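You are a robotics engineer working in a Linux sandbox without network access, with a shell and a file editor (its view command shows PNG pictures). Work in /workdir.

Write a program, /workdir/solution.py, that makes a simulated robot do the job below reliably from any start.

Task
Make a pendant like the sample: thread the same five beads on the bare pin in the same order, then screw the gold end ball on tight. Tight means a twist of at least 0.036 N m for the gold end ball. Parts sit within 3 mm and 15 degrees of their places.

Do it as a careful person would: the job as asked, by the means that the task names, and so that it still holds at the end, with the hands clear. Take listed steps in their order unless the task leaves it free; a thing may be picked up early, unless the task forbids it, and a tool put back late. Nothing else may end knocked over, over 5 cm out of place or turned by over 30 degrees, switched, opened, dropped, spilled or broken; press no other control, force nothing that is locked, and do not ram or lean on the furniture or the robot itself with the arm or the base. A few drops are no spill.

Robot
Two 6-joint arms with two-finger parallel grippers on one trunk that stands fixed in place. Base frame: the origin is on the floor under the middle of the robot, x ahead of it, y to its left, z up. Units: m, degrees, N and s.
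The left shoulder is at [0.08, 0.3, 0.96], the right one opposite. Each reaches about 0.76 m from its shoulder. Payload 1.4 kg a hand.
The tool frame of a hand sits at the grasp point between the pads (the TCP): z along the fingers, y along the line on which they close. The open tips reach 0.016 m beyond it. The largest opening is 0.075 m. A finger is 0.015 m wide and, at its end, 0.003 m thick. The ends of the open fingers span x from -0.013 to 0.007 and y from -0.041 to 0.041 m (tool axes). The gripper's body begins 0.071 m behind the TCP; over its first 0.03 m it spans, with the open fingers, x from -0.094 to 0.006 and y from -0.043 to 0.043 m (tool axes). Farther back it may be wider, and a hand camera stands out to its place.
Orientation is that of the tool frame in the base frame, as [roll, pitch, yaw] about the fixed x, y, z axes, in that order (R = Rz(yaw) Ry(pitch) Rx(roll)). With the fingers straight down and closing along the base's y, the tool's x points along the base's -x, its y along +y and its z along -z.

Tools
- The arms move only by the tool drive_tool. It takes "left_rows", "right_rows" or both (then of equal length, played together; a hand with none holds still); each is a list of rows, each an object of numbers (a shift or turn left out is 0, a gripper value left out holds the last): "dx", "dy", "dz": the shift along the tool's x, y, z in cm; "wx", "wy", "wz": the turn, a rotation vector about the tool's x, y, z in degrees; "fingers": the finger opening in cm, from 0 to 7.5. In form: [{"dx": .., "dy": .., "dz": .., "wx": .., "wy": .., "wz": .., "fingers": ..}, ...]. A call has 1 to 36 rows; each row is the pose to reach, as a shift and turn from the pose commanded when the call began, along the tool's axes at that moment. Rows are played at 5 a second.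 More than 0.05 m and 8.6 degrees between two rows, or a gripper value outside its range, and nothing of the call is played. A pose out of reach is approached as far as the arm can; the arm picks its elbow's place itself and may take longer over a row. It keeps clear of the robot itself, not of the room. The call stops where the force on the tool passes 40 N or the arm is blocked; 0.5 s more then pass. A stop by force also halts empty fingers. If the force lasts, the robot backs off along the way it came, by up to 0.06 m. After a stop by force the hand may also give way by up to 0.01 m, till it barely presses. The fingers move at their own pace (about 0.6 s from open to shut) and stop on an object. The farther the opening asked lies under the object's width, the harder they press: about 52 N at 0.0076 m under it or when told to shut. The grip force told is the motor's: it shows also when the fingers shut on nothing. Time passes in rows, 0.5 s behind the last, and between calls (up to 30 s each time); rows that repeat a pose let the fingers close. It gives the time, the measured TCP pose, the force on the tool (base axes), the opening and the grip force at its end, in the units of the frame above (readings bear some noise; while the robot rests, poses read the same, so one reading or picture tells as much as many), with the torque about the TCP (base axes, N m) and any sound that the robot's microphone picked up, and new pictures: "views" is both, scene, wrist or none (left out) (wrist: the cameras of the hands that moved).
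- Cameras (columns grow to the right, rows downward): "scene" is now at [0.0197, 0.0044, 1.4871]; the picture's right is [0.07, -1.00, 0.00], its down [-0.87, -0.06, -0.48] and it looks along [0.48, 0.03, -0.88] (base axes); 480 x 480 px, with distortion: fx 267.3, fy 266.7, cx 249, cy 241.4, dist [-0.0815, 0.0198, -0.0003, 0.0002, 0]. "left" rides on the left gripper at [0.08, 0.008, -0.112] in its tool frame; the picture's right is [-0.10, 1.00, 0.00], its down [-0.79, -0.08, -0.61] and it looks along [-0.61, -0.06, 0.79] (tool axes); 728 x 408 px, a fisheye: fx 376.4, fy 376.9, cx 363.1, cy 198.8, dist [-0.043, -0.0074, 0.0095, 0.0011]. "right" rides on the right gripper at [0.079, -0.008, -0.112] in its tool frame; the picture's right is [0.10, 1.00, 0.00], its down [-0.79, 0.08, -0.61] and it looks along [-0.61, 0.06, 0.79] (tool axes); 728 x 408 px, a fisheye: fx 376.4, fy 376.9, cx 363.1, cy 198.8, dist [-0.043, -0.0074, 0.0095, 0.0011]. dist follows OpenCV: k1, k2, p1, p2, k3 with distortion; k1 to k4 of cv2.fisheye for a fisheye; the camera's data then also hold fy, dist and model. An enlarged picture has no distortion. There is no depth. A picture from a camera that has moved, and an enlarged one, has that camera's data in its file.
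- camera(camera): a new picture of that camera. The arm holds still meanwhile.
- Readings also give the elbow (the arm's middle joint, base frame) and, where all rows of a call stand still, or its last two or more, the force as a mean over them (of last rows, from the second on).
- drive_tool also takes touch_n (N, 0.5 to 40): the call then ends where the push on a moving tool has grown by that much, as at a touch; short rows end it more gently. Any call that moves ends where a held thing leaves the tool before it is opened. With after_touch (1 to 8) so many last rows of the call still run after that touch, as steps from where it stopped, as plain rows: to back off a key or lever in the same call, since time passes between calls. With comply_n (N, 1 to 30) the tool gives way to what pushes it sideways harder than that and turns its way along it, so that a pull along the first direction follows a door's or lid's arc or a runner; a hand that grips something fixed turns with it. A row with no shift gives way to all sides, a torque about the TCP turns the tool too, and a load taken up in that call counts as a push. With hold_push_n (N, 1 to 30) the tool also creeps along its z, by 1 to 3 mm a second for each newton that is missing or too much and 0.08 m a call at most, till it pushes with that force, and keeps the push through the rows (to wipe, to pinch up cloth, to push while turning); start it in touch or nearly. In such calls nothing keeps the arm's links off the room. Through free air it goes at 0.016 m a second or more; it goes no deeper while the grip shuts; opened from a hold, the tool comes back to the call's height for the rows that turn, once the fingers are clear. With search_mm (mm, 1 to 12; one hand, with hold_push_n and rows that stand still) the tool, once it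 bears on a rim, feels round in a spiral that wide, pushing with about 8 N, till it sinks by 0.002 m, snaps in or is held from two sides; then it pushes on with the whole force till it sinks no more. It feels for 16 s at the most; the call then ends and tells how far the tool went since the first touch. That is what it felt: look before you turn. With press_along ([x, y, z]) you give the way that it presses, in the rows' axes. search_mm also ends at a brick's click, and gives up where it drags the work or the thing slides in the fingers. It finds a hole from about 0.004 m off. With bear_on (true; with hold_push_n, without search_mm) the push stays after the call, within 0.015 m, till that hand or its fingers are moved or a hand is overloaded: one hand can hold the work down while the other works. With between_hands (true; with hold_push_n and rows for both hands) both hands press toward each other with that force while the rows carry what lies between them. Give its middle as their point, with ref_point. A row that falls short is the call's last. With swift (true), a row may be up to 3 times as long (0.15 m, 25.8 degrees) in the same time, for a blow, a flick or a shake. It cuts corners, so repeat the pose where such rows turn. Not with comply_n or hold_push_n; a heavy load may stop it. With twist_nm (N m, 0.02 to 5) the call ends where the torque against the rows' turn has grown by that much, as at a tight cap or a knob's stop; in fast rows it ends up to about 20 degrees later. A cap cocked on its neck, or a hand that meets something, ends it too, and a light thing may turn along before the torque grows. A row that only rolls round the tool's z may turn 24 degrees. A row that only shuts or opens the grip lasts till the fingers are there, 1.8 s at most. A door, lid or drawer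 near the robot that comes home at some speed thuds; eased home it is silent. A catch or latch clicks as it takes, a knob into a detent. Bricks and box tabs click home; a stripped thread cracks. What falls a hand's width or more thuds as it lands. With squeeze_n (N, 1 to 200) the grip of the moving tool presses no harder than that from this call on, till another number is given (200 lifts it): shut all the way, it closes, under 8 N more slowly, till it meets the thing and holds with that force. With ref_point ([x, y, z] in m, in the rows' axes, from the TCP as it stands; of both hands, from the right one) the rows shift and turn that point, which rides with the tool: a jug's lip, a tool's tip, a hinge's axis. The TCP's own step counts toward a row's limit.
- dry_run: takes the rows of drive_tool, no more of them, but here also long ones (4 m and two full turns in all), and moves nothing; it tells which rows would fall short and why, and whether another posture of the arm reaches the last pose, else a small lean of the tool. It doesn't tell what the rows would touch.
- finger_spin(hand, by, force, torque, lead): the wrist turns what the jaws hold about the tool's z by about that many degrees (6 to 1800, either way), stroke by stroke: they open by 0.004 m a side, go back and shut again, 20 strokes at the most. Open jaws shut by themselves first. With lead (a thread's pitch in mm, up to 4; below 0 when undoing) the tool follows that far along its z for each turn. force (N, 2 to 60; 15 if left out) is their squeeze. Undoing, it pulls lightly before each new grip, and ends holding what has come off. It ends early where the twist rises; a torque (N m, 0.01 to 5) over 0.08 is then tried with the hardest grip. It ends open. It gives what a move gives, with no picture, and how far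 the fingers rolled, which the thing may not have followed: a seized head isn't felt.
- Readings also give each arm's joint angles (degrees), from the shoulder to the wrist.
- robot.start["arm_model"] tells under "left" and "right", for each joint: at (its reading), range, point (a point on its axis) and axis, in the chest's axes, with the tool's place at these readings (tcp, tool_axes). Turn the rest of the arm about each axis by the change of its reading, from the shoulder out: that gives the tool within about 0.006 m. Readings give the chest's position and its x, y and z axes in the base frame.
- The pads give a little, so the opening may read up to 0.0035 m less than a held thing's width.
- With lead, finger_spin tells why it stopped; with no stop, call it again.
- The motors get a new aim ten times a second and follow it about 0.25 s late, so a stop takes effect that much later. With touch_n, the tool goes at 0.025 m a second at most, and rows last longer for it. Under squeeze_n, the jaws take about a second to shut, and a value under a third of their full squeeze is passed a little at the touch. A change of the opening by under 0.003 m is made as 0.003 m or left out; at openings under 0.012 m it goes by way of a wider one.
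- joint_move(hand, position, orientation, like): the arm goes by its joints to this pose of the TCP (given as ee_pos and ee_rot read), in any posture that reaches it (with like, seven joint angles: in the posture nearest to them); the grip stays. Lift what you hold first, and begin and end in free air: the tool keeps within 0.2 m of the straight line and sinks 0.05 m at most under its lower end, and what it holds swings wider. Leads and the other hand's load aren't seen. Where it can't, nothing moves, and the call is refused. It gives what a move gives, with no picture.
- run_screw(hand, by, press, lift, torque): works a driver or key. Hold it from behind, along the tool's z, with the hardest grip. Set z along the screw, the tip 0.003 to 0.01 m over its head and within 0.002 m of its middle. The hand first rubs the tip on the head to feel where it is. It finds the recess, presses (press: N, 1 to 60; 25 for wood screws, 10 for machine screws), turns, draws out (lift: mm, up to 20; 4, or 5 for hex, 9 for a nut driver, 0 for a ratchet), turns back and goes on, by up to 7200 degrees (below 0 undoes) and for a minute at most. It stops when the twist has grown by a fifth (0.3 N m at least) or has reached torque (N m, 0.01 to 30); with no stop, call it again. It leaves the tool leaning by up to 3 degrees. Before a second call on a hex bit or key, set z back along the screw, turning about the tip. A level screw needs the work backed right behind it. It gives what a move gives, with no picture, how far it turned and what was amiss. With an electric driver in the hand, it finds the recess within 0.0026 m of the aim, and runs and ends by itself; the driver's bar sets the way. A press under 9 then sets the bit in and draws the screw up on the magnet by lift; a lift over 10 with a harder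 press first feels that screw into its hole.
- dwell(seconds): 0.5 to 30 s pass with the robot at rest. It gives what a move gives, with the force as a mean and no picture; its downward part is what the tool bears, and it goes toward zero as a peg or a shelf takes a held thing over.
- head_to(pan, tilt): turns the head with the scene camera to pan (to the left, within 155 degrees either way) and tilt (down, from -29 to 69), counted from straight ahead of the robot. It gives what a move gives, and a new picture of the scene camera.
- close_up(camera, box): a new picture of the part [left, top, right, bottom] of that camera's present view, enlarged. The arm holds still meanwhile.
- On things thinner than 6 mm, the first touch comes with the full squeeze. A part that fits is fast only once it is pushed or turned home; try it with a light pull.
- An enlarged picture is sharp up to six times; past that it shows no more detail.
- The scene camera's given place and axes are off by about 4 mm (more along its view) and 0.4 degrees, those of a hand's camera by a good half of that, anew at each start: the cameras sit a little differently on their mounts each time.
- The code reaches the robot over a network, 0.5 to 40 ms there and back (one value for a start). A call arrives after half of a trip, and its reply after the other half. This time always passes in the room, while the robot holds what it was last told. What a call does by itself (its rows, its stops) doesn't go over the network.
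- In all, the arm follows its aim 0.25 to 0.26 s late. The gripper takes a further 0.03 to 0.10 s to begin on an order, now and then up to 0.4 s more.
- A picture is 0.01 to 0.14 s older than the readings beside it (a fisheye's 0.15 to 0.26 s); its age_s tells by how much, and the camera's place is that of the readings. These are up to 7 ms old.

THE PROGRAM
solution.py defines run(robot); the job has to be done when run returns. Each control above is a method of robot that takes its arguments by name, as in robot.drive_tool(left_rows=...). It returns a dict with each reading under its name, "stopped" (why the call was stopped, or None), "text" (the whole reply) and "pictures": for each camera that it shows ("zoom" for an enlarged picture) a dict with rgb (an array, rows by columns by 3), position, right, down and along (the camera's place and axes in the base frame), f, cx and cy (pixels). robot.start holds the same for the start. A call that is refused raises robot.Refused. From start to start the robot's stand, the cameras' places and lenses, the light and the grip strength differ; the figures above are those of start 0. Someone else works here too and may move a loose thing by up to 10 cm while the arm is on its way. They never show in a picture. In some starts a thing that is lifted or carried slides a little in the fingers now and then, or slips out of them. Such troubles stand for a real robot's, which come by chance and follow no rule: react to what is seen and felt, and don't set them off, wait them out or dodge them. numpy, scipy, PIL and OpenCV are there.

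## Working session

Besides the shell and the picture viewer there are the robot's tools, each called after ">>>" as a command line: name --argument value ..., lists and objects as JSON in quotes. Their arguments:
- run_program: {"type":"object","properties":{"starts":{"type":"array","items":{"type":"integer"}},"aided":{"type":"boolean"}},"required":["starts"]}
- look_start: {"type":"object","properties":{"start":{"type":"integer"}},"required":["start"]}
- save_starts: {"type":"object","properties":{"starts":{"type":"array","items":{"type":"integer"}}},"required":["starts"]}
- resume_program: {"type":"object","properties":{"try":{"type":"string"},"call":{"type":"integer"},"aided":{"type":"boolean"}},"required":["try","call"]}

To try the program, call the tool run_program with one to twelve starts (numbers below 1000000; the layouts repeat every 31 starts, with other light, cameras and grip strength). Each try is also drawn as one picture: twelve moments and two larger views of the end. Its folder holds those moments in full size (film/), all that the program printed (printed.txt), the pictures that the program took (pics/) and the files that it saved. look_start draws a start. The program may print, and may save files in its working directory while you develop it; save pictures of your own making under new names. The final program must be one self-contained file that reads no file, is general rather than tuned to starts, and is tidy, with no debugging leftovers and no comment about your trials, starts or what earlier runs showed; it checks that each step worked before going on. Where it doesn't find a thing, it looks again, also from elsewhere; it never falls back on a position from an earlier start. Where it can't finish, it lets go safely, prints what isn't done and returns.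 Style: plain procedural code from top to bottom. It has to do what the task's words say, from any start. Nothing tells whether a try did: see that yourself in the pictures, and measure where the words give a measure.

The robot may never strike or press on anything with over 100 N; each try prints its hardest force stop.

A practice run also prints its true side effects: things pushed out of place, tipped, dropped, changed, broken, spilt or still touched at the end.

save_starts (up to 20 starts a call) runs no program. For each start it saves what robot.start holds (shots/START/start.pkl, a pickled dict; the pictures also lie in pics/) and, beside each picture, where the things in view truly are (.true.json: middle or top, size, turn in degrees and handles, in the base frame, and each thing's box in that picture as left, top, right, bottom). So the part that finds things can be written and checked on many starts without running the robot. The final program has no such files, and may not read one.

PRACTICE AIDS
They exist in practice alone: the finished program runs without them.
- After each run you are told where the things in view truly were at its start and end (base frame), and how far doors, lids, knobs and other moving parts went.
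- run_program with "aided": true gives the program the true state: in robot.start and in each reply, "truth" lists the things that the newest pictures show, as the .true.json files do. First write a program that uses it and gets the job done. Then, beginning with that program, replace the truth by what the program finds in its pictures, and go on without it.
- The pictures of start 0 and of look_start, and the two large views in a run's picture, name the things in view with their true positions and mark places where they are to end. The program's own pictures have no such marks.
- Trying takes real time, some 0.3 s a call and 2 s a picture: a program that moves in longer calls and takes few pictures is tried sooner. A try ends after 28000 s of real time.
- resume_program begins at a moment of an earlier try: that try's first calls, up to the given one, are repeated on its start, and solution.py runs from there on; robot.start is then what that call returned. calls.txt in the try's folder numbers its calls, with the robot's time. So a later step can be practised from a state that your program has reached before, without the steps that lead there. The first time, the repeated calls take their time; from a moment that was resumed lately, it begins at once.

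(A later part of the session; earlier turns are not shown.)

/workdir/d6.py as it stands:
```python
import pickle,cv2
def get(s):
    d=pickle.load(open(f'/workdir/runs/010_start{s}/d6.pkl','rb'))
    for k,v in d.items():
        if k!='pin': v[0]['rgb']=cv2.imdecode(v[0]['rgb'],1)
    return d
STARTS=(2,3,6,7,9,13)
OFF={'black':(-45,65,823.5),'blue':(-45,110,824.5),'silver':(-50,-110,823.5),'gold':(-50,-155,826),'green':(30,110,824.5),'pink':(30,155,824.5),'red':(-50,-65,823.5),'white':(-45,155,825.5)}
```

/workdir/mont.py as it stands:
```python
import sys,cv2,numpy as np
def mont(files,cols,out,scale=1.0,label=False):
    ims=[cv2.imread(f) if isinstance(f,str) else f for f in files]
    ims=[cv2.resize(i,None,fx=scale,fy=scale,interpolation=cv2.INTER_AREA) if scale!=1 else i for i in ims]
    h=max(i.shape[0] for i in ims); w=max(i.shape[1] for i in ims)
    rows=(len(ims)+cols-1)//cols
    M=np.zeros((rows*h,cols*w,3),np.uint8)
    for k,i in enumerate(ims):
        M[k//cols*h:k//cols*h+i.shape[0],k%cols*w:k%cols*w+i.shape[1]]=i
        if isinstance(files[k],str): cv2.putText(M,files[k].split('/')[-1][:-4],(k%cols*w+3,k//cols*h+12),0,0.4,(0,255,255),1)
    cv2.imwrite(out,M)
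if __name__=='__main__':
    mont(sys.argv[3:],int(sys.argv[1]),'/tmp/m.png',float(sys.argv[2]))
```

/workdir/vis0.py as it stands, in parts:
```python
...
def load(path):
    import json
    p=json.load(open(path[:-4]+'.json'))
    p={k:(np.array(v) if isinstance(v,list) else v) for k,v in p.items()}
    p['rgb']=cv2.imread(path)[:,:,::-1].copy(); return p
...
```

```bash
cd /workdir && time python3 cal3.py; cat cal1.py | head -40; cat e4.py e5.py | head -60
```

```text
off
1 left 36 off [-0.38  0.47  0.   -0.13 -1.17  2.91] cam [-0.56  0.19 -1.22  0.2  -0.56 -0.02] sag [0. 0. 0. 0. 0. 0.] lash  res [1.03 1.57 2.15] fk 0.8
1 right 35 off [-0.87  2.77 -3.75  5.38 -1.11  2.42] cam [ 2.22 -8.66  4.74 -1.02 -1.11  0.09] sag [0. 0. 0. 0. 0. 0.] lash  res [1.22 2.09 4.38] fk 0.6
5 left 28 off [ 0.29  1.36 -1.28 -0.19  0.52  0.47] cam [ 3.78 -2.78 -5.01 -0.27 -1.55  0.09] sag [0. 0. 0. 0. 0. 0.] lash  res [0.63 1.06 1.6 ] fk 0.7
5 right 39 off [-0.47  0.58  0.4  -0.44 -0.42 -1.52] cam [-0.7  -0.78 -3.35  0.    0.02  0.05] sag [0. 0. 0. 0. 0. 0.] lash  res [0.78 1.42 1.67] fk 0.8
off+sag
1 left 36 off [-0.64 -1.84  1.35 -1.53 -1.36  2.75] cam [-1.02 -1.15  0.6   0.12  0.29  0.03] sag [-0.    0.13  0.01  0.22 -2.79 -0.  ] lash  res [0.7  1.47 2.23] fk 0.8
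1 right 35 off [-1.15  1.5   1.75  2.99 -1.1   1.94] cam [ 1.41 -5.34  1.18 -0.83  0.29  0.1 ] sag [ 0.    0.07 -0.89  1.26 -5.    0.01] lash  res [0.83 2.29 2.84] fk 0.6
5 left 28 off [ 0.05 -1.46  0.07 -1.62  0.18  0.21] cam [ 1.21 -4.05 -2.42 -0.45 -0.68  0.11] sag [ 0.    0.14  0.13  0.15  0.19 -0.  ] lash  res [0.62 0.94 1.7 ] fk 0.7
5 right 39 off [-0.39  0.4  -0.57 -0.21 -0.39 -1.42] cam [ 0.51 -1.29 -0.28 -0.05 -0.03  0.06] sag [ 0.   -0.    0.12  0.4   0.36 -0.01] lash  res [0.66 1.39 1.81] fk 0.8
off+sag+lash
1 left 36 off [-0.64 -1.38  0.97 -1.21 -1.33  2.78] cam [-0.66 -1.22  0.5   0.11  0.49  0.03] sag [ 0.    0.13  0.01  0.26 -2.23  0.  ] lash [-0.   -0.58  0.42 -0.51 -0.18  0.04] res [0.69 1.5  2.21] fk 0.8
     {'silver': (1.015, 0.008), 'red': (0.995, 0.008), 'green': (1.006, 0.008), 'blue': (1.026, 0.002), 'black': (1.035, 0.015), 'pink': (1.019, 0.007), 'white': (1.01, 0.0), 'gold': (1.039, 0.005)}
1 right 35 off [-1.12  1.1   1.23  2.13 -1.06  1.98] cam [ 1.59 -5.49  1.07 -0.86  0.33  0.1 ] sag [ 0.    0.07 -0.9   1.27 -4.17  0.01] lash [ 0.    0.47  0.52  0.84 -0.13  0.12] res [0.91 2.27 2.8 ] fk 0.6
     {'silver': (1.028, 0.0), 'green': (1.013, 0.005), 'blue': (1.011, 0.011), 'red': (1.004, 0.005), 'black': (1.003, 0.019), 'pink': (1.018, 0.004), 'white': (1.01, 0.005), 'gold': (1.004, 0.0)}
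5 left 28 off [ 0.19 -0.82 -0.13 -0.54  0.19  0.34] cam [-0.22 -3.03 -1.46 -0.5  -1.53  0.1 ] sag [ 0.    0.13  0.15  0.01 -0.3  -0.01] lash [-0.   -0.36 -0.06 -0.24  0.61 -0.11] res [0.56 0.97 1.57] fk 0.7
     {'silver': (1.015, 0.009), 'red': (1.001, 0.021), 'green': (1.004, 0.004), 'blue': (1.009, 0.0), 'black': (0.998, 0.023), 'pink': (1.012, 0.002), 'white': (1.005, 0.0), 'gold': (1.016, 0.003)}
5 right 39 off [-0.53  0.12 -0.08 -0.08 -0.54 -1.58] cam [-0.5  -0.6   0.4   0.03 -0.21  0.04] sag [ 0.    0.02  0.05  0.49 -1.11 -0.02] lash [ 0.    0.05 -0.04 -0.04  0.38 -0.32] res [0.76 1.29 1.78] fk 0.8
     {'green': (1.01, 0.003), 'blue': (1.013, 0.004), 'red': (1.005, 0.005), 'black': (1.013, 0.012), 'pink': (1.013, 0.003), 'white': (1.006, 0.003), 'gold': (0.901, 0.0)}
import pickle,sys
from vis0 import *
from mont import mont
from scipy.optimize import least_squares
from scipy.spatial.transform import Rotation as Rot
np.set_printoptions(linewidth=200,suppress=True,precision=2)
res=[];dbg=[];ratio={}
for s in (1,5):
    out=pickle.load(open(f'runs/008_start{s}/cal.pkl','rb'))
    for h,S,p,zs,B in out:
        obs={}
        for k,z in zs.items():
            z['rgb']=cv2.imdecode(z['rgb'],1)
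            P,sc=find_round(z,B[k],SHAPES[k],0.022,dbg=dbg)
            if sc>0.3: obs[k]=P
            else: dbg.pop()
        C=np.mean([z['position'] for z in zs.values()],0)
        if len(obs)<3: continue
        def f(x):
            R=Rot.from_rotvec(x[:3]).as_matrix()
            return np.concatenate([(R@unit(obs[k]-C)-unit(B[k]-C-x[3:]))*200 for k in obs]+[[0.05*1000*(np.linalg.norm(obs[k]-C)-np.linalg.norm(B[k]-C-x[3:])) for k in obs]])
        r=least_squares(f,np.zeros(6),loss='soft_l1',f_scale=0.2)
        R=Rot.from_rotvec(r.x[:3]).as_matrix()
        tcp=np.array(S[h+'_ee_pos'])
        dt=C+r.x[3:]+R@(tcp-C)-tcp
        rr={k:np.linalg.norm(B[k]-C-r.x[3:])/np.linalg.norm(obs[k]-C) for k in obs}
        if len(obs)>=4 and np.abs(r.fun).max()<0.5:
            for k in rr: ratio.setdefault(k,[]).append(rr[k])
        print(s,h[0],len(obs),np.array(S[h+'_joint angles']).round(),'rot',np.degrees(r.x[:3]),'tcp',dt*1000,'res',np.abs(r.fun).max().round(2))
        res.append((s,h,S,r.x,dt,len(obs),np.abs(r.fun).max()))
for k,v in ratio.items(): print(k,np.round(v,3).tolist(),np.median(v).round(4))
pickle.dump(res,open('calres.pkl','wb'))
mont([cv2.resize(d,(150,150),interpolation=cv2.INTER_AREA) for d in dbg],12,'/tmp/m.png')
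OFF={'black':(-45,65,823.5),'blue':(-45,110,824.5),'fluted':(-50,-110,823.5),'gold':(-50,-155,826),'green':(30,110,824.5),'pink':(30,155,824.5),'red':(-50,-65,823.5),'white':(-45,155,825.5)}
def run(robot):
    note(robot.start)
    T={t['name']:np.array(t['centre']) for t in robot.start['truth']}
    pin=T['sample pendant']-[0.05,-0.135,0]; pin[2]=0
    B={k:pin+np.array(v)*0.001 for k,v in OFF.items()}
    for h in('left','right'):
        goto(robot,h,pose(h)[0]+[0,0,0.08])
    out=[]
    for h in('left','right'):
        sg=1 if h=='left' else -1
        home=pose(h)
        for d,dy,tilt in [((-0.03,0.12*sg,0.94),0,30),((0,0.11*sg,0.94),0,10),((0,0,0.94),0,35),((0,0,0.94),35,35),((0,0,0.94),-35,35),((0,0,0.97),0,25),((-0.08,0.12*sg,0.98),-30*sg,20),((-0.08,0.0,0.95),0,15),((-0.045,0.11*sg,0.87),0,25)]:
            P=pin+d
            goto(robot,h,P,ori(azim(h,P)+dy,tilt),fingers=0.03)
            p=note(robot.camera(camera=h))['pictures'][h]
            zs={}
            for k,X in B.items():
                u,v=proj(p,X)
                if 40<u<690 and 15<v<215:
                    w=60
                    u=np.clip(u,w,728-w); v=np.clip(v,w,408-w)
                    zs[k]=robot.close_up(camera=h,box=[int(u-w),int(v-w),int(u+w),int(v+w)])['pictures']['zoom']
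            out.append((h,dict(S),p,zs,B))
        goto(robot,h,pose(h)[0]+[0,0,0.1])
        goto(robot,h,*home)
    for o in out:
        for p in [o[2]]+list(o[3].values()): p['rgb']=cv2.imencode('.png',p['rgb'])[1]
    pickle.dump(out,open('cal.pkl','wb'))
def zoom_at(robot,h,X,half=60):
    p=note(robot.camera(camera=h))['pictures'][h]
    u,v=proj(p,X)
    u=np.clip(u,half,728-half); v=np.clip(v,half,408-half)
    return note(robot.close_up(camera=h,box=[int(u-half),int(v-half),int(u+half),int(v+half)]))
def run(robot):
    note(robot.start)
    T={t['name']:np.array(t['centre']) for t in robot.start['truth']}
    pin=T['sample pendant']-[0.05,-0.135,0]; pin[2]=0.896
    for h in('left','right'):
        goto(robot,h,pose(h)[0]+[0,0,0.08],fingers=0.03,hold=3)
        p,R=pose(h)
        note(robot.close_up(camera=h,box=[303,110,423,230]))
    if abs(pin[1]-0.05)>0.01: save(); return
    h='right'
    goto(robot,h,pin+[0,0,0.05],ori(50,35),fingers=0.016,it=2)
    a=np.radians(-40)
    goto(robot,'left',pin+[0,0,0.085]-0.17*np.array([np.cos(a),np.sin(a),0]),ori(-40,40),it=2)
    zoom_at(robot,'left',pose(h)[0],50)
    goto(robot,h,pin+[0,0,0.05],ori(15,35),it=2)
    zoom_at(robot,'left',pose(h)[0],50)
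    print(S['right_ee_pos'],S['left_ee_pos'])
    save()
real	0m11.762s
user	0m11.831s
sys	0m0.060s
```

```bash
cd /workdir && ls runs; ls runs/009_start*/pics runs/007_start1/pics | head -60; python3 - <<'E'
import pickle
L=pickle.load(open('runs/009_start1/log.pkl','rb')) if __import__('os').path.exists('runs/009_start1/log.pkl') else None
if L:
    t,r,p=L[3]; print({k:v for k,v in r.items() if k!='truth'})
    for t,r,p in L: 
        if p: print(p); 
        if 'zoom' in p: break
E
```

```text
002_start1
004_start0
004_start1
004_start3
004_start7
005_start1
006_start1
007_start1
008_start1
008_start5
009_start1
009_start4
009_start6
010_start13
010_start2
010_start3
010_start6
010_start7
010_start9
runs/007_start1/pics:
000_left.json
000_left.png
000_right.json
000_right.png
000_scene.json
000_scene.png
260_zoom.json
260_zoom.png
262_zoom.json
262_zoom.png
266_zoom.json
266_zoom.png
268_zoom.json
268_zoom.png
273_zoom.json
273_zoom.png
275_zoom.json
275_zoom.png
279_zoom.json
279_zoom.png
281_zoom.json
281_zoom.png
286_zoom.json
286_zoom.png
288_zoom.json
288_zoom.png
292_zoom.json
292_zoom.png
294_zoom.json
294_zoom.png
298_zoom.json
298_zoom.png
300_zoom.json
300_zoom.png
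305_zoom.json
305_zoom.png
307_zoom.json
307_zoom.png

runs/009_start1/pics:
000_left.json
000_left.png
000_right.json
000_right.png
000_scene.json
000_scene.png
002_zoom.json
002_zoom.png
004_zoom.json
004_zoom.png
010_left.json
010_left.png
011_zoom.json
011_zoom.png
015_left.json
015_left.png
016_zoom.json
016_zoom.png

{'stopped': None, 'text': "time: 3.9\nleft_ee_pos: [0.3951, 0.3008, 0.9609]\nleft_ee_rot: [-179.5, -1.1, 180.0]\nleft_wrist_force: [1.0, 1.2, -1.4]\nleft_mean force: [0.66, 0.15, -0.91]\nleft_moment: [-0.03, -0.02, -0.04]\nleft_opening: 0.0304\nleft_finger_force: 0.1\nleft_joint angles: [-0.3, 25.0, 0.0, 78.6, 77.5, 89.5, -0.3]\nleft_elbow: [0.191, 0.301, 1.1989]\nright_ee_pos: [0.398, -0.2991, 0.9593]\nright_ee_rot: [-179.7, -0.5, -179.2]\nright_wrist_force: [0.2, 0.4, -0.7]\nright_mean force: [-0.34, 0.07, -1.26]\nright_moment: [-0.01, -0.01, 0.0]\nright_opening: 0.03\nright_finger_force: 0.0\nright_joint angles: [0.3, 25.1, 0.0, 78.7, 76.7, 90.3, -0.4]\nright_elbow: [0.1919, -0.299, 1.1988]\nright joints allow a turn about the tool's z of: [120.0, -120.0]\nchest position: [-0.0001, -0.0001, 0.96]\nchest axes: [[1.0, 0.0, 0.0], [0.0, 1.0, 0.0], [0.0, 0.0, 1.0]]\nhead pan, tilt: [-5.2, 51.4]", 'time': 3.9, 'left_ee_pos': [0.3951, 0.3008, 0.9609], 'left_ee_rot': [-179.5, -1.1, 180.0], 'left_wrist_force': [1.0, 1.2, -1.4], 'left_mean force': [0.66, 0.15, -0.91], 'left_moment': [-0.03, -0.02, -0.04], 'left_opening': 0.0304, 'left_finger_force': 0.1, 'left_joint angles': [-0.3, 25.0, 0.0, 78.6, 77.5, 89.5, -0.3], 'left_elbow': [0.191, 0.301, 1.1989], 'right_ee_pos': [0.398, -0.2991, 0.9593], 'right_ee_rot': [-179.7, -0.5, -179.2], 'right_wrist_force': [0.2, 0.4, -0.7], 'right_mean force': [-0.34, 0.07, -1.26], 'right_moment': [-0.01, -0.01, 0.0], 'right_opening':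 0.03, 'right_finger_force': 0.0, 'right_joint angles': [0.3, 25.1, 0.0, 78.7, 76.7, 90.3, -0.4], 'right_elbow': [0.1919, -0.299, 1.1988], "right joints allow a turn about the tool's z of": [120.0, -120.0], 'chest position': [-0.0001, -0.0001, 0.96], 'chest axes': [[1.0, 0.0, 0.0], [0.0, 1.0, 0.0], [0.0, 0.0, 1.0]], 'head pan, tilt': [-5.2, 51.4]}
{'scene': {'position': array([ 0.0302, -0.007 ,  1.4993]), 'right': array([-0.0907, -0.9959,  0.    ]), 'down': array([-0.778 ,  0.0709, -0.6243]), 'along': array([ 0.6217, -0.0566, -0.7812]), 'f': 264.5, 'cx': 249.0, 'cy': 241.4, 'fy': 264.0, 'dist': array([-0.0815,  0.0198, -0.0003,  0.0002,  0.    ]), 'model': 'radial', 'age_s': 0.04}, 'right': {'position': array([ 0.3188, -0.3064,  0.9963]), 'right': array([-0.1071,  0.9943, -0.0042]), 'down': array([0.7833, 0.087 , 0.6156]), 'along': array([ 0.6124,  0.0626, -0.788 ]), 'f': 376.4, 'cx': 363.1, 'cy': 198.8, 'fy': 376.9, 'dist': array([-0.043 , -0.0074,  0.0095,  0.0011]), 'model': 'fisheye', 'age_s': 0.168}, 'left': {'position': array([0.3178, 0.3094, 0.9979]), 'right': array([ 0.0999,  0.995 , -0.0074]), 'down': array([ 0.7864, -0.0744,  0.6132]), 'along': array([ 0.6096, -0.067 , -0.7899]), 'f': 376.4, 'cx': 363.1, 'cy': 198.8, 'fy': 376.9, 'dist': array([-0.043 , -0.0074,  0.0095,  0.0011]), 'model': 'fisheye', 'age_s': 0.222}}
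{'zoom': {'position': array([0.3183, 0.3098, 1.0737]), 'right': array([ 0.0978,  0.9952, -0.0093]), 'down': array([ 0.7989, -0.0729,  0.597 ]), 'along': array([ 0.5934, -0.0657, -0.8022]), 'f': 2214.0, 'cx': 364.9, 'cy': 540.0, 'age_s': 0.222}}
```

```bash
cd /workdir && python3 - <<'E'
from vis0 import *
from mont import mont
from d6 import *
ims=[cv2.resize(cv2.imread(f'runs/009_start1/pics/{k}_zoom.png'),(420,420),interpolation=cv2.INTER_AREA) for k in('011','016')]
d=get(9); im=d['left1z'][0]['rgb'][:,:,::-1]
ims.append(cv2.resize(im[340:420,278:358],(420,420),interpolation=cv2.INTER_CUBIC))
mont(ims,3,'/tmp/m.png')
E
```

```text
(no output)
```

View /tmp/m.png

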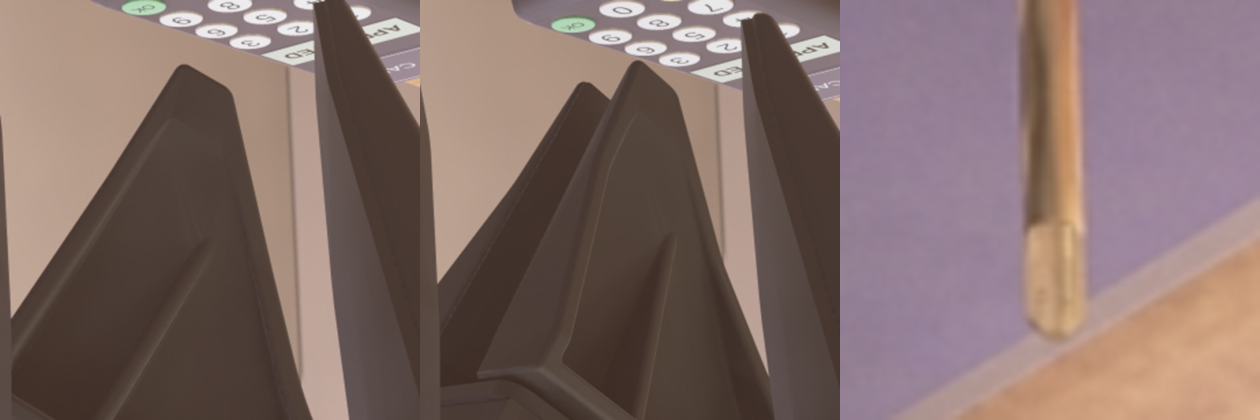

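```bash
mkdir -p /workdir/src && cd /workdir/src && cat > a_base.py <<'E'
import cv2
import numpy as np
from scipy.optimize import least_squares
from scipy.spatial.transform import Rotation
import pickle  #D
np.set_printoptions(linewidth=200, suppress=True, precision=2)  #D
DBG = []  #D
LOG = open('dbg.txt', 'w')  #D
def log(*a): print(f"{NOW.get('time', 0):6.1f}", *a, file=LOG, flush=True)  #D
def keep(name, im): DBG.append(name); cv2.imwrite(f'd{len(DBG):03d}_{name}.jpg', im)  #D

MM = 0.001
UP = np.array([0.0, 0.0, 1.0])
OTHER = {'left': 'right', 'right': 'left'}
SIDE = {'left': 1, 'right': -1}

# The arm: its six working joints and the lost motion (degrees) of each.
JOINTS = [0, 1, 3, 4, 5, 6]
PLAY = np.array([0.4, 1.8, 1.0, 0.75, 0.5, 0.5])

# The hand, in tool axes: where a bead is held, and the pads' front corners.
GRASP = np.array([0.0, 0.0, 0.010])
PAD_CORNER = np.array([0.005, 0.0, 0.016])
FINGER_OUTLINES = {
    -1: [(-2.75, -7.6), (0, 0), (1.0, -0.15), (1.8, 0.1), (2.8, -0.7), (5.05, -7.6)],
    1: [(-5.4, -7.6), (-2.85, -0.5), (-1.6, 0.35), (-0.8, 0), (0, 0), (1.1, -7.6)]}
TILT = 35

# The parts: radius, half axis along the bore and half height (mm), and their tone.
SHAPES = {'green': (7.86, 6.55, 5.5), 'pink': (7.9, 6.58, 5.5), 'blue': (7.9, 6.58, 5.5),
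          'black': (6.8, 5.4, 4.5), 'red': (6.8, 5.4, 4.5), 'white': (8.35, 8.25, 6.5),
          'silver': (7.3, 5.48, 4.5), 'gold': (7.1, 7.3, 6.8)}
TONES = {'green': (4.84, -0.31, -0.26), 'pink': (5.08, 0.59, 0.2), 'blue': (4.9, -0.04, 0.47),
         'black': (4.57, 0.15, -0.01), 'red': (4.78, 0.75, 0), 'white': (5.32, 0.11, -0.02),
         'silver': (5.27, 0.11, -0.05), 'gold': (5.12, 0.23, -0.31)}
PIN_RADIUS = 1.5
PIN_LENGTH = 61 * MM

NOW = {}     # the latest readings
ARMS = {}    # what is known about each arm
PLACES = {}  # where the things are


class Trouble(Exception):
    """A step can't be finished."""


def unit(v):
    return np.asarray(v, float) / np.linalg.norm(v)


def rotation(degrees):
    return cv2.Rodrigues(np.radians(np.asarray(degrees, float)))[0]


def turn_of(R):
    return Rotation.from_matrix(R).as_rotvec(degrees=True)


def attitude(yaw, tilt=TILT):
    """Fingers down, leaning by tilt toward the heading yaw."""
    return rotation([0, 0, yaw]) @ rotation([0, -tilt, 0]) @ np.diag([-1.0, 1.0, -1.0])
E
cat > b_arm.py <<'E'


# ---------------------------------------------------------------- the arms

def chain(hand, q, point=(0, 0, 0)):
    """Place of a point of the tool, the tool's axes and their Jacobian at the joint angles q."""
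    model = ARMS[hand]['model']
    R, shift = np.array(NOW['chest axes'], float).T, ARMS[hand]['chest']
    axes, pivots = [], []
    for i, angle in zip(JOINTS, q):
        axis, pivot = unit(R @ model['axis'][i]), R @ model['point'][i] + shift
        turn = rotation(axis * (angle - model['at'][i]))
        R, shift = turn @ R, turn @ (shift - pivot) + pivot
        axes.append(axis)
        pivots.append(pivot)
    tool = R @ np.transpose(model['tool_axes'])
    place = R @ model['tcp'] + shift + tool @ point
    return place, tool, np.c_[np.radians(np.cross(axes, place - np.array(pivots))), axes].T


def joints_for(hand, place, tool, q, point=(0, 0, 0)):
    for _ in range(12):
        p, R, jacobian = chain(hand, q, point)
        step = np.linalg.solve(jacobian, np.r_[place - p, turn_of(tool @ R.T)])
        q = q + step / max(1, np.abs(step).max() / 15)
        if np.abs(step).max() < 0.002:
            return q
    raise Trouble(f'the {hand} hand does not reach that far')


def read_pose(hand):
    return (np.array(NOW[hand + '_ee_pos']),
            Rotation.from_euler('xyz', NOW[hand + '_ee_rot'], degrees=True).as_matrix())


def true_pose(hand, point=GRASP):
    """Where a point of the tool is once the joints' zero errors are allowed for."""
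    return chain(hand, ARMS[hand]['q'] + ARMS[hand]['zero'], point)[:2]


def note(reply):
    NOW.update(reply)
    for hand, arm in ARMS.items():
        arm['q'] = joints_for(hand, *read_pose(hand), np.array(NOW[hand + '_joint angles'])[JOINTS])
    return reply


def play(robot, hand, path, opening=None, rest=1, **options):
    """Drive the joints along a path, taking up the lost motion of each that turns back."""
    arm = ARMS[hand]
    begin = last = arm['q']
    slack, way = arm['slack'], np.zeros(6)
    p0, R0, _ = chain(hand, begin + slack)
    rows, before = [], np.zeros(6)
    for q in path:
        moved = np.abs(q - last) > 0.02
        way = np.where(moved, np.sign(q - last), way)
        slack = np.where(moved, way * PLAY / 2, slack)
        last = np.where(moved, q, last)
        p, R, _ = chain(hand, q + slack)
        row = np.r_[R0.T @ (p - p0) * 100, turn_of(R0.T @ R)]
        parts = 1 + int(max(np.linalg.norm((row - before)[:3]) / 4.5, np.linalg.norm((row - before)[3:]) / 8))
        rows += [before + (row - before) * (i + 1) / parts for i in range(parts)]
        before = row
    rows = [dict(zip(('dx', 'dy', 'dz', 'wx', 'wy', 'wz'), map(float, row))) for row in rows + [before] * rest]
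    if opening is not None:
        rows[0]['fingers'] = float(opening * 100)
    reply = note(robot.drive_tool(**{hand + '_rows': rows}, **options))
    went = (arm['q'] - begin) * way > 0.15
    arm['slack'] = np.where(went, slack, np.clip(path[-1] + slack - arm['q'], -PLAY / 2, PLAY / 2))
    log('   play', hand, len(rows), 'want', path[-1] - begin, 'miss', arm['q'] - path[-1], 'F', NOW[hand + '_wrist_force'], reply['stopped'] or '')  #D
    if reply['stopped']:
        raise Trouble(f'the {hand} arm was stopped: {reply["stopped"]}')


def travel(robot, hand, places, tool=None, opening=None, pace=0.025, point=GRASP, **options):
    """Carry a point of the tool along straight lines, turning the tool on the longest of them."""
    arm = ARMS[hand]
    p, R = true_pose(hand, point)
    corners = [p] + list(places)
    lengths = np.linalg.norm(np.diff(corners, axis=0), axis=1)
    q, path = arm['q'] + arm['zero'], []
    for k, length in enumerate(lengths):
        turn = turn_of(tool @ R.T) if tool is not None and k == lengths.argmax() else np.zeros(3)
        count = 1 + int(max(length / pace, np.linalg.norm(turn) / 6))
        for share in np.arange(1, count + 1) / count:
            place = corners[k] + share * (corners[k + 1] - corners[k])
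            q = joints_for(hand, place, rotation(share * turn) @ R, q, point)
            path.append(q - arm['zero'])
        R = rotation(turn) @ R
    for k in range(0, len(path), 24):
        play(robot, hand, path[k:k + 24], opening, **options)


def nudge(robot, hand, shift, point=GRASP):
    """A small, exact shift: the smooth wrist joints do it, helped by the shoulder for the height."""
    arm = ARMS[hand]
    jacobian = chain(hand, arm['q'] + arm['zero'], point)[2][:3]
    step = np.zeros(6)
    step[[1, 3, 4]] = np.linalg.solve(jacobian[:, [1, 3, 4]], shift)
    if abs(step[1]) < 0.15:
        step[1] = 0
        step[[3, 4]] = np.linalg.solve(jacobian[:2, [3, 4]], shift[:2])
    count = 1 + int(np.linalg.norm(shift) / (2 * MM))
    play(robot, hand, [arm['q'] + step * (i + 1) / count for i in range(count)], rest=2)


def set_fingers(robot, hand, opening, **options):
    note(robot.drive_tool(**{hand + '_rows': [{'fingers': float(opening * 100)}] * 3}, **options))
    log('   fingers', hand, opening, NOW[hand + '_opening'], NOW[hand + '_finger_force'], NOW['stopped'] or '', [l for l in NOW['text'].split('\n') if 'sound' in l or 'hear' in l])  #D
    return NOW[hand + '_opening']


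def heading(hand, place):
    """The yaw in which the arm stretches toward a place."""
    reach = place - ARMS[hand]['chest'] - ARMS[hand]['model']['point'][0]
    return np.degrees(np.arctan2(reach[1], reach[0]))
E
cat > c_vis.py <<'E'


# ---------------------------------------------------------------- pictures

def project(pic, points):
    d = np.asarray(points, float) - pic['position']
    depth = np.maximum(d @ pic['along'], 1e-6)
    a, b = d @ pic['right'] / depth, d @ pic['down'] / depth
    r, k, scale = np.hypot(a, b) + 1e-9, pic.get('dist'), 1
    if pic.get('model') == 'fisheye':
        t = np.arctan(r)
        scale = t * (1 + k[0] * t ** 2 + k[1] * t ** 4 + k[2] * t ** 6 + k[3] * t ** 8) / r
    elif k is not None:
        scale = 1 + k[0] * r ** 2 + k[1] * r ** 4
    return np.stack([pic['cx'] + pic['f'] * a * scale, pic['cy'] + pic.get('fy', pic['f']) * b * scale], -1)


def moved_camera(pic, old, new):
    """The same picture, with its camera carried from one pose (place, axes) to another."""
    turn = new[1] @ old[1].T
    axes = {key: turn @ pic[key] for key in ('right', 'down', 'along')}
    return {**pic, **axes, 'position': new[0] + turn @ (pic['position'] - old[0])}


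def placed(hand, pic):
    return moved_camera(pic, read_pose(hand), true_pose(hand, ARMS[hand]['mount']))


def enlarge(robot, name, camera, point, radius):
    rows, columns = camera['rgb'].shape[:2]
    half = radius / np.linalg.norm(point - camera['position']) * camera['f']
    half = int(np.clip(half, max(rows, columns) / 12, rows / 2))
    u, v = np.clip(project(camera, point), half, [columns - half, rows - half]).astype(int).tolist()
    return robot.close_up(camera=name, box=[u - half, v - half, u + half, v + half])['pictures']['zoom']


def hand_camera(hand):
    return moved_camera(ARMS[hand]['camera'], ARMS[hand]['first pose'], true_pose(hand, ARMS[hand]['mount']))


def look(robot, hand, point, radius=0.02):
    """An enlarged picture of what lies round a point, from a hand's camera."""
    return placed(hand, enlarge(robot, hand, hand_camera(hand), point, radius))


def facing(pic, point, half, step, up=UP):
    """The picture redrawn as seen straight toward a point, at step metres a pixel there."""
    ray = unit(point - pic['position'])
    across = unit(np.cross(ray, up))
    down = np.cross(ray, across)
    n = int(round(half / step))
    grid = np.arange(-n, n + 1) * step
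    uv = project(pic, point + grid[None, :, None] * across + grid[:, None, None] * down).astype(np.float32)
    rgb = pic['rgb'].astype(np.float32)
    shrink = step * pic['f'] / np.linalg.norm(point - pic['position'])
    if shrink > 1.3:
        rgb = cv2.GaussianBlur(rgb, (0, 0), 0.4 * shrink)
    image = cv2.remap(rgb, uv[..., 0], uv[..., 1], cv2.INTER_CUBIC, borderMode=cv2.BORDER_REPLICATE)
    return np.clip(image, 0, 255), across, down, n


def edge_maps(image, sigma, bins=24):
    """How clear an edge runs through each pixel, for each of so many directions."""
    g = cv2.GaussianBlur(np.log(image + 30), (0, 0), sigma)
    grey = g.mean(2, keepdims=True)
    g = np.concatenate([grey, 1.5 * (g - grey)], 2)
    gx, gy = cv2.Sobel(g, cv2.CV_32F, 1, 0) * sigma / 8, cv2.Sobel(g, cv2.CV_32F, 0, 1) * sigma / 8
    xx, yy, xy = (gx * gx).sum(2), (gy * gy).sum(2), (gx * gy).sum(2)
    size = np.sqrt(xx + yy) + 1e-6
    strength = size / (0.006 + np.sqrt(cv2.GaussianBlur(xx + yy, (0, 0), 3 * sigma)) + 0.5 * size)
    cos2, sin2 = (xx - yy) / size ** 2, 2 * xy / size ** 2
    return [(strength * np.maximum(cos2 * np.cos(a) + sin2 * np.sin(a), 0) ** 3).astype(np.float32)
            for a in np.arange(bins) * 2 * np.pi / bins]


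def tones(image):
    """Brightness, redness and blueness, all logarithmic."""
    g = np.log(image + 8.0)
    return np.stack([g.mean(-1), g[..., 0] - g[..., 1], g[..., 2] - g[..., 1]], -1)


def likeness(image, tone, radius):
    smooth = cv2.medianBlur(image.astype(np.uint8), 2 * int(radius) + 1)
    unlike = np.linalg.norm((tones(smooth) - tone) / [0.25, 0.09, 0.09], axis=-1)
    return 1 / (1 + (unlike / 2.2) ** 4)


def match(pic, point, outline, search, step, scales=(1,), up=UP, tone=None, tag=None):
    """Find an outline (rows of x, y, normal angle, weight) near a point: its place and a score."""
    reach = np.abs(outline[:, :2]).max() * max(scales)
    image, across, down, n = facing(pic, point, search + reach + 4 * step, step, up)
    distance = np.linalg.norm(point - pic['position'])
    maps = edge_maps(image, max(1.0, 0.9 * distance / pic['f'] / step))
    which = np.round(outline[:, 2] / np.pi * len(maps)).astype(int) % len(maps)
    m = int(round(search / step))
    score = np.zeros((len(scales), 2 * m + 1, 2 * m + 1), np.float32)
    for k, scale in enumerate(scales):
        for (x, y), b, weight in zip(outline[:, :2] * scale / step + n, which, outline[:, 3] / outline[:, 3].sum()):
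            score[k] += weight * cv2.getRectSubPix(maps[b], score.shape[1:], (float(x), float(y)))
    if tone is not None:
        score *= likeness(image, tone, 3 * MM / step)[n - m:n + m + 1, n - m:n + m + 1]
    k, i, j = np.unravel_index(score.argmax(), score.shape)
    seen = point + (j - m) * step * across + (i - m) * step * down
    if tag:  #D
        o = image.astype(np.uint8)[:, :, ::-1].copy()  #D
        for x in outline[:, :2] * scales[k] / step + n + [j - m, i - m]: cv2.circle(o, tuple(np.round(x).astype(int)), 1 if n > 120 else 0, (0, 255, 255), -1)  #D
        o = cv2.resize(o, (300, 300), interpolation=cv2.INTER_AREA); cv2.putText(o, f'{len(DBG) + 1} {tag} {score.max():.2f}', (2, 14), 0, 0.5, (0, 255, 0)); keep(tag, o)  #D
    return pic['position'] + unit(seen - pic['position']) * distance / scales[k], float(score.max())


def polyline(corners, spacing=0.2):
    rows = []
    for a, b in zip(np.array(corners[:-1], float), np.array(corners[1:], float)):
        count = max(2, int(np.linalg.norm(b - a) / spacing))
        normal = np.arctan2(a[0] - b[0], b[1] - a[1])
        rows += [[*(a + (b - a) * (i + 0.5) / count) * MM, normal, 1] for i in range(count)]
    return np.array(rows)


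def bead_outline(name, pic, point, count=72):
    """The silhouette of an upright bead."""
    radius, half_axis, half_height = SHAPES[name]
    t = np.linspace(-1, 1, 41) * np.arcsin(half_height / half_axis)
    r, z = radius * np.cos(t), half_axis * np.sin(t)
    angle = (np.arange(count) + 0.5) * 2 * np.pi / count
    nx, ny = np.cos(angle), np.sin(angle)
    s = unit(point - pic['position']) @ UP
    c, flat = np.sqrt(1 - s * s), np.hypot(nx, ny * s)
    i = np.argmax(flat[:, None] * r + (ny * c)[:, None] * z, 1)
    return np.c_[r[i] * nx / flat * MM, (r[i] * ny * s * s / flat + z[i] * c) * MM, angle, np.ones(count)]


def find_bead(pic, name, point, search, depth=0.1):
    """A bead's middle, its distance taken from its size."""
    point, _ = match(pic, point, bead_outline(name, pic, point), search, 0.25 * MM,
                     1 + np.linspace(-depth, depth, 9), tone=TONES[name])
    return match(pic, point, bead_outline(name, pic, point), 0.7 * MM, 0.06 * MM, 1 + np.linspace(-0.03, 0.03, 21), tag=name)


def find_pin(pic, tip, bare, search):
    """The ray to the tip of the pin, of which the length bare shows."""
    c = np.sqrt(1 - (unit(tip - pic['position']) @ UP) ** 2)
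    length, r = min(bare / MM, 20) * c, PIN_RADIUS
    outline = polyline([(-r, length), (-r, 1.3 * c), (-0.7, 0), (0.7, 0), (r, 1.3 * c), (r, length)])
    outline[:, 3] = np.where(outline[:, 1] < 1.3 * c * MM, 3, 1)
    tip, _ = match(pic, tip, outline, search, 0.15 * MM)
    return match(pic, tip, outline, 0.5 * MM, 0.06 * MM, tag='pin')


def crossing(sightings):
    """The point nearest to several rays, each given by the camera's place and a point on it."""
    across = [np.eye(3) - np.outer(unit(b - a), unit(b - a)) for a, b in sightings]
    return np.linalg.solve(sum(across), sum(m @ b for m, (_, b) in zip(across, sightings)))
E
cat > d_cal.py <<'E'


# ---------------------------------------------------------------- calibration

def wake(robot):
    NOW.update(robot.start)
    for hand in OTHER:
        ARMS[hand] = {'model': robot.start['arm_model'][hand], 'chest': np.array(NOW['chest position']),
                      'zero': np.zeros(6), 'slack': np.zeros(6), 'mount': np.zeros(3), 'sightings': [],
                      'camera': robot.start['pictures'][hand], 'first pose': read_pose(hand)}
    note(robot.start)


def calibrate_mount(robot, hand):
    """Find out from the hand's own fingertips where its camera truly sits."""
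    corner, tool = true_pose(hand, PAD_CORNER)
    pic = look(robot, hand, corner, 0.028)
    gap = NOW[hand + '_opening'] + 0.5 * MM
    found = []
    for way, corners in FINGER_OUTLINES.items():
        outline = polyline(np.array(corners) * [SIDE[hand], 1])
        outline[:, 3] = 1 / (1 - outline[:, 1] / (2 * MM))
        point = corner + tool[:, 1] * way * SIDE[hand] * gap / 2
        point, _ = match(pic, point, outline, 11 * MM, 0.15 * MM, up=-tool[:, 2])
        point, score = match(pic, point, outline, 0.5 * MM, 0.04 * MM, up=-tool[:, 2], tag='tip')
        found.append(point)
    span = found[1] - found[0]
    scale = gap / np.linalg.norm(span)
    seen = pic['position'] + (np.mean(found, 0) - pic['position']) * scale
    log('mount', hand, tool.T @ (corner - seen) / MM, scale, tool.T @ span / MM)  #D
    if abs(scale - 1) > 0.14 or abs(unit(span) @ tool[:, 1]) < 0.998:
        return False
    ARMS[hand]['mount'] = ARMS[hand]['mount'] + tool.T @ (corner - seen)
    return True


def record(hand, name, pic, point):
    """Keep a sighting of a thing, in the tool's axes."""
    origin, tool = true_pose(hand, np.zeros(3))
    ARMS[hand]['sightings'].append((name, ARMS[hand]['q'], tool.T @ (pic['position'] - origin), tool.T @ (point - origin)))


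def fit_zeros(hand):
    arm = ARMS[hand]
    def misfit(zero):
        rows = []
        poses = {}
        for name, q, eye, seen in arm['sightings']:
            if id(q) not in poses:
                poses[id(q)] = chain(hand, q + zero)[:2]
            origin, tool = poses[id(q)]
            miss = (origin + tool @ seen - PLACES[name]) / MM
            ray = unit(tool @ (seen - eye))
            rows.append(miss - ray * (miss @ ray) * (1 - 0.2 * (name != 'pin')))
        return np.r_[np.ravel(rows), zero / 4]
    fit = least_squares(misfit, arm['zero'], loss='soft_l1', diff_step=None)
    arm['zero'] = fit.x
    log('zeros', hand, fit.x, np.linalg.norm(fit.fun[:-6].reshape(-1, 3), axis=1).round(1))  #D


def register(robot, hand, search):
    """Look at the beads in view and correct the arm's model by them."""
    raw = note(robot.camera(camera=hand))['pictures'][hand]
    count = len(ARMS[hand]['sightings'])
    for reach in (search, 8 * MM):
        pic = placed(hand, raw)
        del ARMS[hand]['sightings'][count:]
        for name in SHAPES:
            u, v = project(pic, PLACES[name])
            if 50 < u < 680 and 20 < v < 200:
                point, score = find_bead(pic, name, PLACES[name], reach)
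                if score > 0.35:
                    record(hand, name, pic, point)
        fit_zeros(hand)
E
cat > x1.py <<'E'


OFF={'black':(-45,65,823.5),'blue':(-45,110,824.5),'silver':(-50,-110,823.5),'gold':(-50,-155,826),'green':(30,110,824.5),'pink':(30,155,824.5),'red':(-50,-65,823.5),'white':(-45,155,825.5)}
def truth_places(robot):
    T={t['name']:np.array(t['centre']) for t in robot.start['truth']}
    pin=T['sample pendant']-[0.05,-0.135,0]; pin[2]=0
    for k,v in OFF.items(): PLACES[k]=pin+np.array(v)*MM
    PLACES['pin']=pin+0.896*UP
def truth(name):
    return [(t['name'],t['centre'],t.get('tilt'),t.get('yaw')) for t in NOW.get('truth',[]) if name in t['name']]
def pin_yaw(hand):
    return (heading('left',PLACES['pin'])+heading('right',PLACES['pin']))/2-30*SIDE[hand]
def watch_place(hand):
    a=np.radians(pin_yaw(hand))
    return PLACES['pin']-0.16*np.array([np.cos(a),np.sin(a),0])+0.035*UP
def prepare(robot):
    wake(robot); truth_places(robot)
    for hand in OTHER:
        travel(robot,hand,[true_pose(hand)[0]+0.09*UP],opening=0.034)
        calibrate_mount(robot,hand)
    for hand in OTHER:
        P=PLACES['pin']+[-0.10,0.20*SIDE[hand],0.06]
        travel(robot,hand,[P],attitude(heading(hand,P)-25*SIDE[hand],20),opening=0.075)
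        register(robot,hand,0.035)
        P=watch_place(hand)
        travel(robot,hand,[P],attitude(pin_yaw(hand)))
        register(robot,hand,0.012)
        pic=look(robot,hand,PLACES['pin'])
        tip,sc=find_pin(pic,PLACES['pin'],PIN_LENGTH,8*MM)
        log('pin',hand,(tip-PLACES['pin'])/MM,sc)
        record(hand,'pin',pic,tip); fit_zeros(hand)
def pick(robot,hand,name):
    tool=attitude(heading(hand,PLACES[name]))
    bead=PLACES[name]
    above=bead-0.03*tool[:,2]; p=true_pose(hand)[0]
    travel(robot,hand,[np.r_[above[:2],PLACES['pin'][2]+0.02],above],tool,opening=0.03)
    for k in range(5):
        pic=look(robot,hand,bead)
        bead,sc=find_bead(pic,name,bead,10*MM if k==0 else 4*MM)
        p,R=true_pose(hand); miss=R.T@(bead-p)
        log('pick',name,k,'miss',miss/MM,'score',round(sc,2),'vs map',(bead-PLACES[name])/MM)
        if k==0: travel(robot,hand,[bead+0.002*UP],tool,pace=0.006)
        elif (np.abs(miss)<np.array([1.2,0.4,1.5])*MM).all(): break
        else: nudge(robot,hand,bead-p)
    set_fingers(robot,hand,0,squeeze_n=10)
    pic=look(robot,hand,bead); b2,sc=find_bead(pic,name,bead,3*MM)
    p,R=true_pose(hand); log('held',R.T@(b2-p)/MM,sc)
    travel(robot,hand,[p+0.03*UP],pace=0.008)
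    p,R=true_pose(hand)
    pic=look(robot,hand,p); b2,sc=find_bead(pic,name,p,3*MM)
    log('held',R.T@(b2-p)/MM,sc,NOW[hand+'_opening'])
    return GRASP+R.T@(b2-p)
def offset(robot,hand,name,held,bare):
    rows=[]
    for h in (hand,OTHER[hand]):
        bead=true_pose(hand,held)[0]
        pic=look(robot,h,PLACES['pin']+0.004*UP)
        tip,s1=find_pin(pic,PLACES['pin'],bare,5*MM)
        guess=bead if h==hand else tip+bead-own_tip
        b,s2=find_bead(pic,name,guess,2*MM if h==hand else 5*MM,0.03)
        if h==hand: own_tip=tip
        ray=unit(b-pic['position'])
        b=pic['position']+ray*((tip-pic['position'])@ray)
        rows.append((b-tip-ray,b-tip))
        log('  view',h,'tip',(tip-PLACES['pin'])/MM,round(s1,2),'bead-tip',(b-tip)/MM,round(s2,2))
    return crossing(rows)
def thread(robot,hand,name,held,bare):
    half=SHAPES[name][2]*MM
    P=PLACES['pin']+(half+0.008)*UP; p=true_pose(hand,held)[0]
    travel(robot,hand,[np.r_[p[:2],P[2]+0.012],P+0.012*UP],attitude(pin_yaw(hand)),point=held)
    travel(robot,hand,[P],attitude(pin_yaw(hand)),point=held,pace=0.004)
    for k in range(5):
        d=offset(robot,hand,name,held,bare)
        log('thread',name,k,d/MM,'model',(true_pose(hand,held)[0]-PLACES['pin'])/MM)
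        if np.linalg.norm(d[:2])<0.4*MM and d[2]<half+0.006: break
        nudge(robot,hand,(half+0.004)*UP-d,held)
    nudge(robot,hand,-d-0.003*UP,held)
    for h in (hand,OTHER[hand]): look(robot,h,PLACES['pin'])
    log('down',(true_pose(hand,held)[0]-PLACES['pin'])/MM)
    set_fingers(robot,hand,0.03)
    for h in (hand,OTHER[hand]): look(robot,h,PLACES['pin']-0.03*UP,0.045)
    p,R=true_pose(hand)
    travel(robot,hand,[p-0.03*R[:,2]],pace=0.01)
def run(robot):
    prepare(robot)
    bare=PIN_LENGTH
    for name in ('green','silver'):
        hand='left' if PLACES[name][1]>PLACES['pin'][1] else 'right'
        held=pick(robot,hand,name)
        thread(robot,hand,name,held,bare)
        bare-=2*SHAPES[name][2]*MM
        travel(robot,hand,[watch_place(hand)],attitude(pin_yaw(hand)),opening=0.075)
E
cd .. && cat > mk.sh <<'E'
#!/bin/bash
cd /workdir/src && cat a_base.py b_arm.py c_vis.py d_cal.py "$@" > ../solution.py && cd .. && python3 -m py_compile solution.py
E
chmod +x mk.sh && ./mk.sh x1.py && echo ok
```

```text
ok
```

>>> run_program --starts '[5]' --aided true

```text
start 5: the program ran to its end; ended at 96 s after 94 calls; force stops 0; side effects: none; picture: runs/011_start5/film.png
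truly, at the start (base frame, m): green glass bead middle [0.455, 0.06, 0.824], turned -90.0 degrees; fluted silver bead middle [0.375, -0.16, 0.823], turned -90.0 degrees; white pearl bead middle [0.38, 0.105, 0.825], turned -90.0 degrees; pink glass bead middle [0.455, 0.105, 0.824], turned -90.0 degrees; black glass bead middle [0.38, 0.015, 0.823], turned -90.0 degrees; gold end ball middle [0.375, -0.205, 0.826], turned -90.0 degrees; sample pendant middle [0.475, -0.185, 0.861], turned -90.0 degrees; red glass bead middle [0.375, -0.115, 0.823], turned -90.0 degrees; terminal enter key middle [0.601, -0.224, 0.827], slid to -0.0 (shut 0.0, open 0.002); terminal zero key middle [0.601, -0.2, 0.827], slid to -0.0 (shut 0.0, open 0.002); packing drawer middle [0.503, 0.2, 0.699], slid to 0.0 (shut 0.0, open 0.28); terminal nine key middle [0.622, -0.224, 0.827], slid to -0.0 (shut 0.0, open 0.002); terminal clear key middle [0.601, -0.176, 0.827], slid to -0.0 (shut 0.0, open 0.002); blue glass bead middle [0.38, 0.06, 0.824], turned -90.0 degrees; terminal eight key middle [0.622, -0.2, 0.827], slid to -0.0 (shut 0.0, open 0.002); bare pendant pin middle [0.425, -0.05, 0.857], turned -90.0 degrees
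truly, at the end (base frame, m): green glass bead middle [0.425, -0.05, 0.841], turned -92.0 degrees; fluted silver bead middle [0.376, -0.16, 0.823], turned -101.0 degrees; white pearl bead middle [0.38, 0.105, 0.825], turned -90.0 degrees; pink glass bead middle [0.455, 0.105, 0.824], turned -90.0 degrees; black glass bead middle [0.38, 0.015, 0.823], turned -90.0 degrees; gold end ball middle [0.375, -0.205, 0.826], turned -90.0 degrees; red glass bead middle [0.375, -0.115, 0.823], turned -90.0 degrees; blue glass bead middle [0.38, 0.06, 0.824], turned -90.0 degrees; bare pendant pin middle [0.425, -0.05, 0.857], turned -90.0 degrees; bead board middle [0.425, -0.05, 0.816], turned -90.0 degrees; sample pendant middle [0.475, -0.185, 0.861], turned -90.0 degrees; terminal zero key middle [0.601, -0.2, 0.827], slid to -0.0 (shut 0.0, open 0.002); terminal enter key middle [0.601, -0.224, 0.827], slid to -0.0 (shut 0.0, open 0.002); packing drawer middle [0.503, 0.2, 0.699], slid to 0.0 (shut 0.0, open 0.28); terminal seven key middle [0.622, -0.176, 0.827], slid to -0.0 (shut 0.0, open 0.002); terminal nine key middle [0.622, -0.224, 0.827], slid to -0.0 (shut 0.0, open 0.002)
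truly, parts that move: terminal enter key slides from 0 (shut) to 2 (open) mm: -0 at the start, -0 to -0 on the way, -0 at the end; terminal zero key slides from 0 (shut) to 2 (open) mm: -0 at the start, -0 to -0 on the way, -0 at the end; packing drawer slides from 0 (shut) to 280 (open) mm: 0 at the start, 0 to 0 on the way, 0 at the end; terminal nine key slides from 0 (shut) to 2 (open) mm: -0 at the start, -0 to -0 on the way, -0 at the end; terminal clear key slides from 0 (shut) to 2 (open) mm: -0 at the start, -0 to -0 on the way, -0 at the end; terminal eight key slides from 0 (shut) to 2 (open) mm: -0 at the start, -0 to -0 on the way, -0 at the end; terminal seven key slides from 0 (shut) to 2 (open) mm: -0 at the start, -0 to -0 on the way, -0 at the end; terminal six key slides from 0 (shut) to 2 (open) mm: -0 at the start, -0 to -0 on the way, -0 at the end
```

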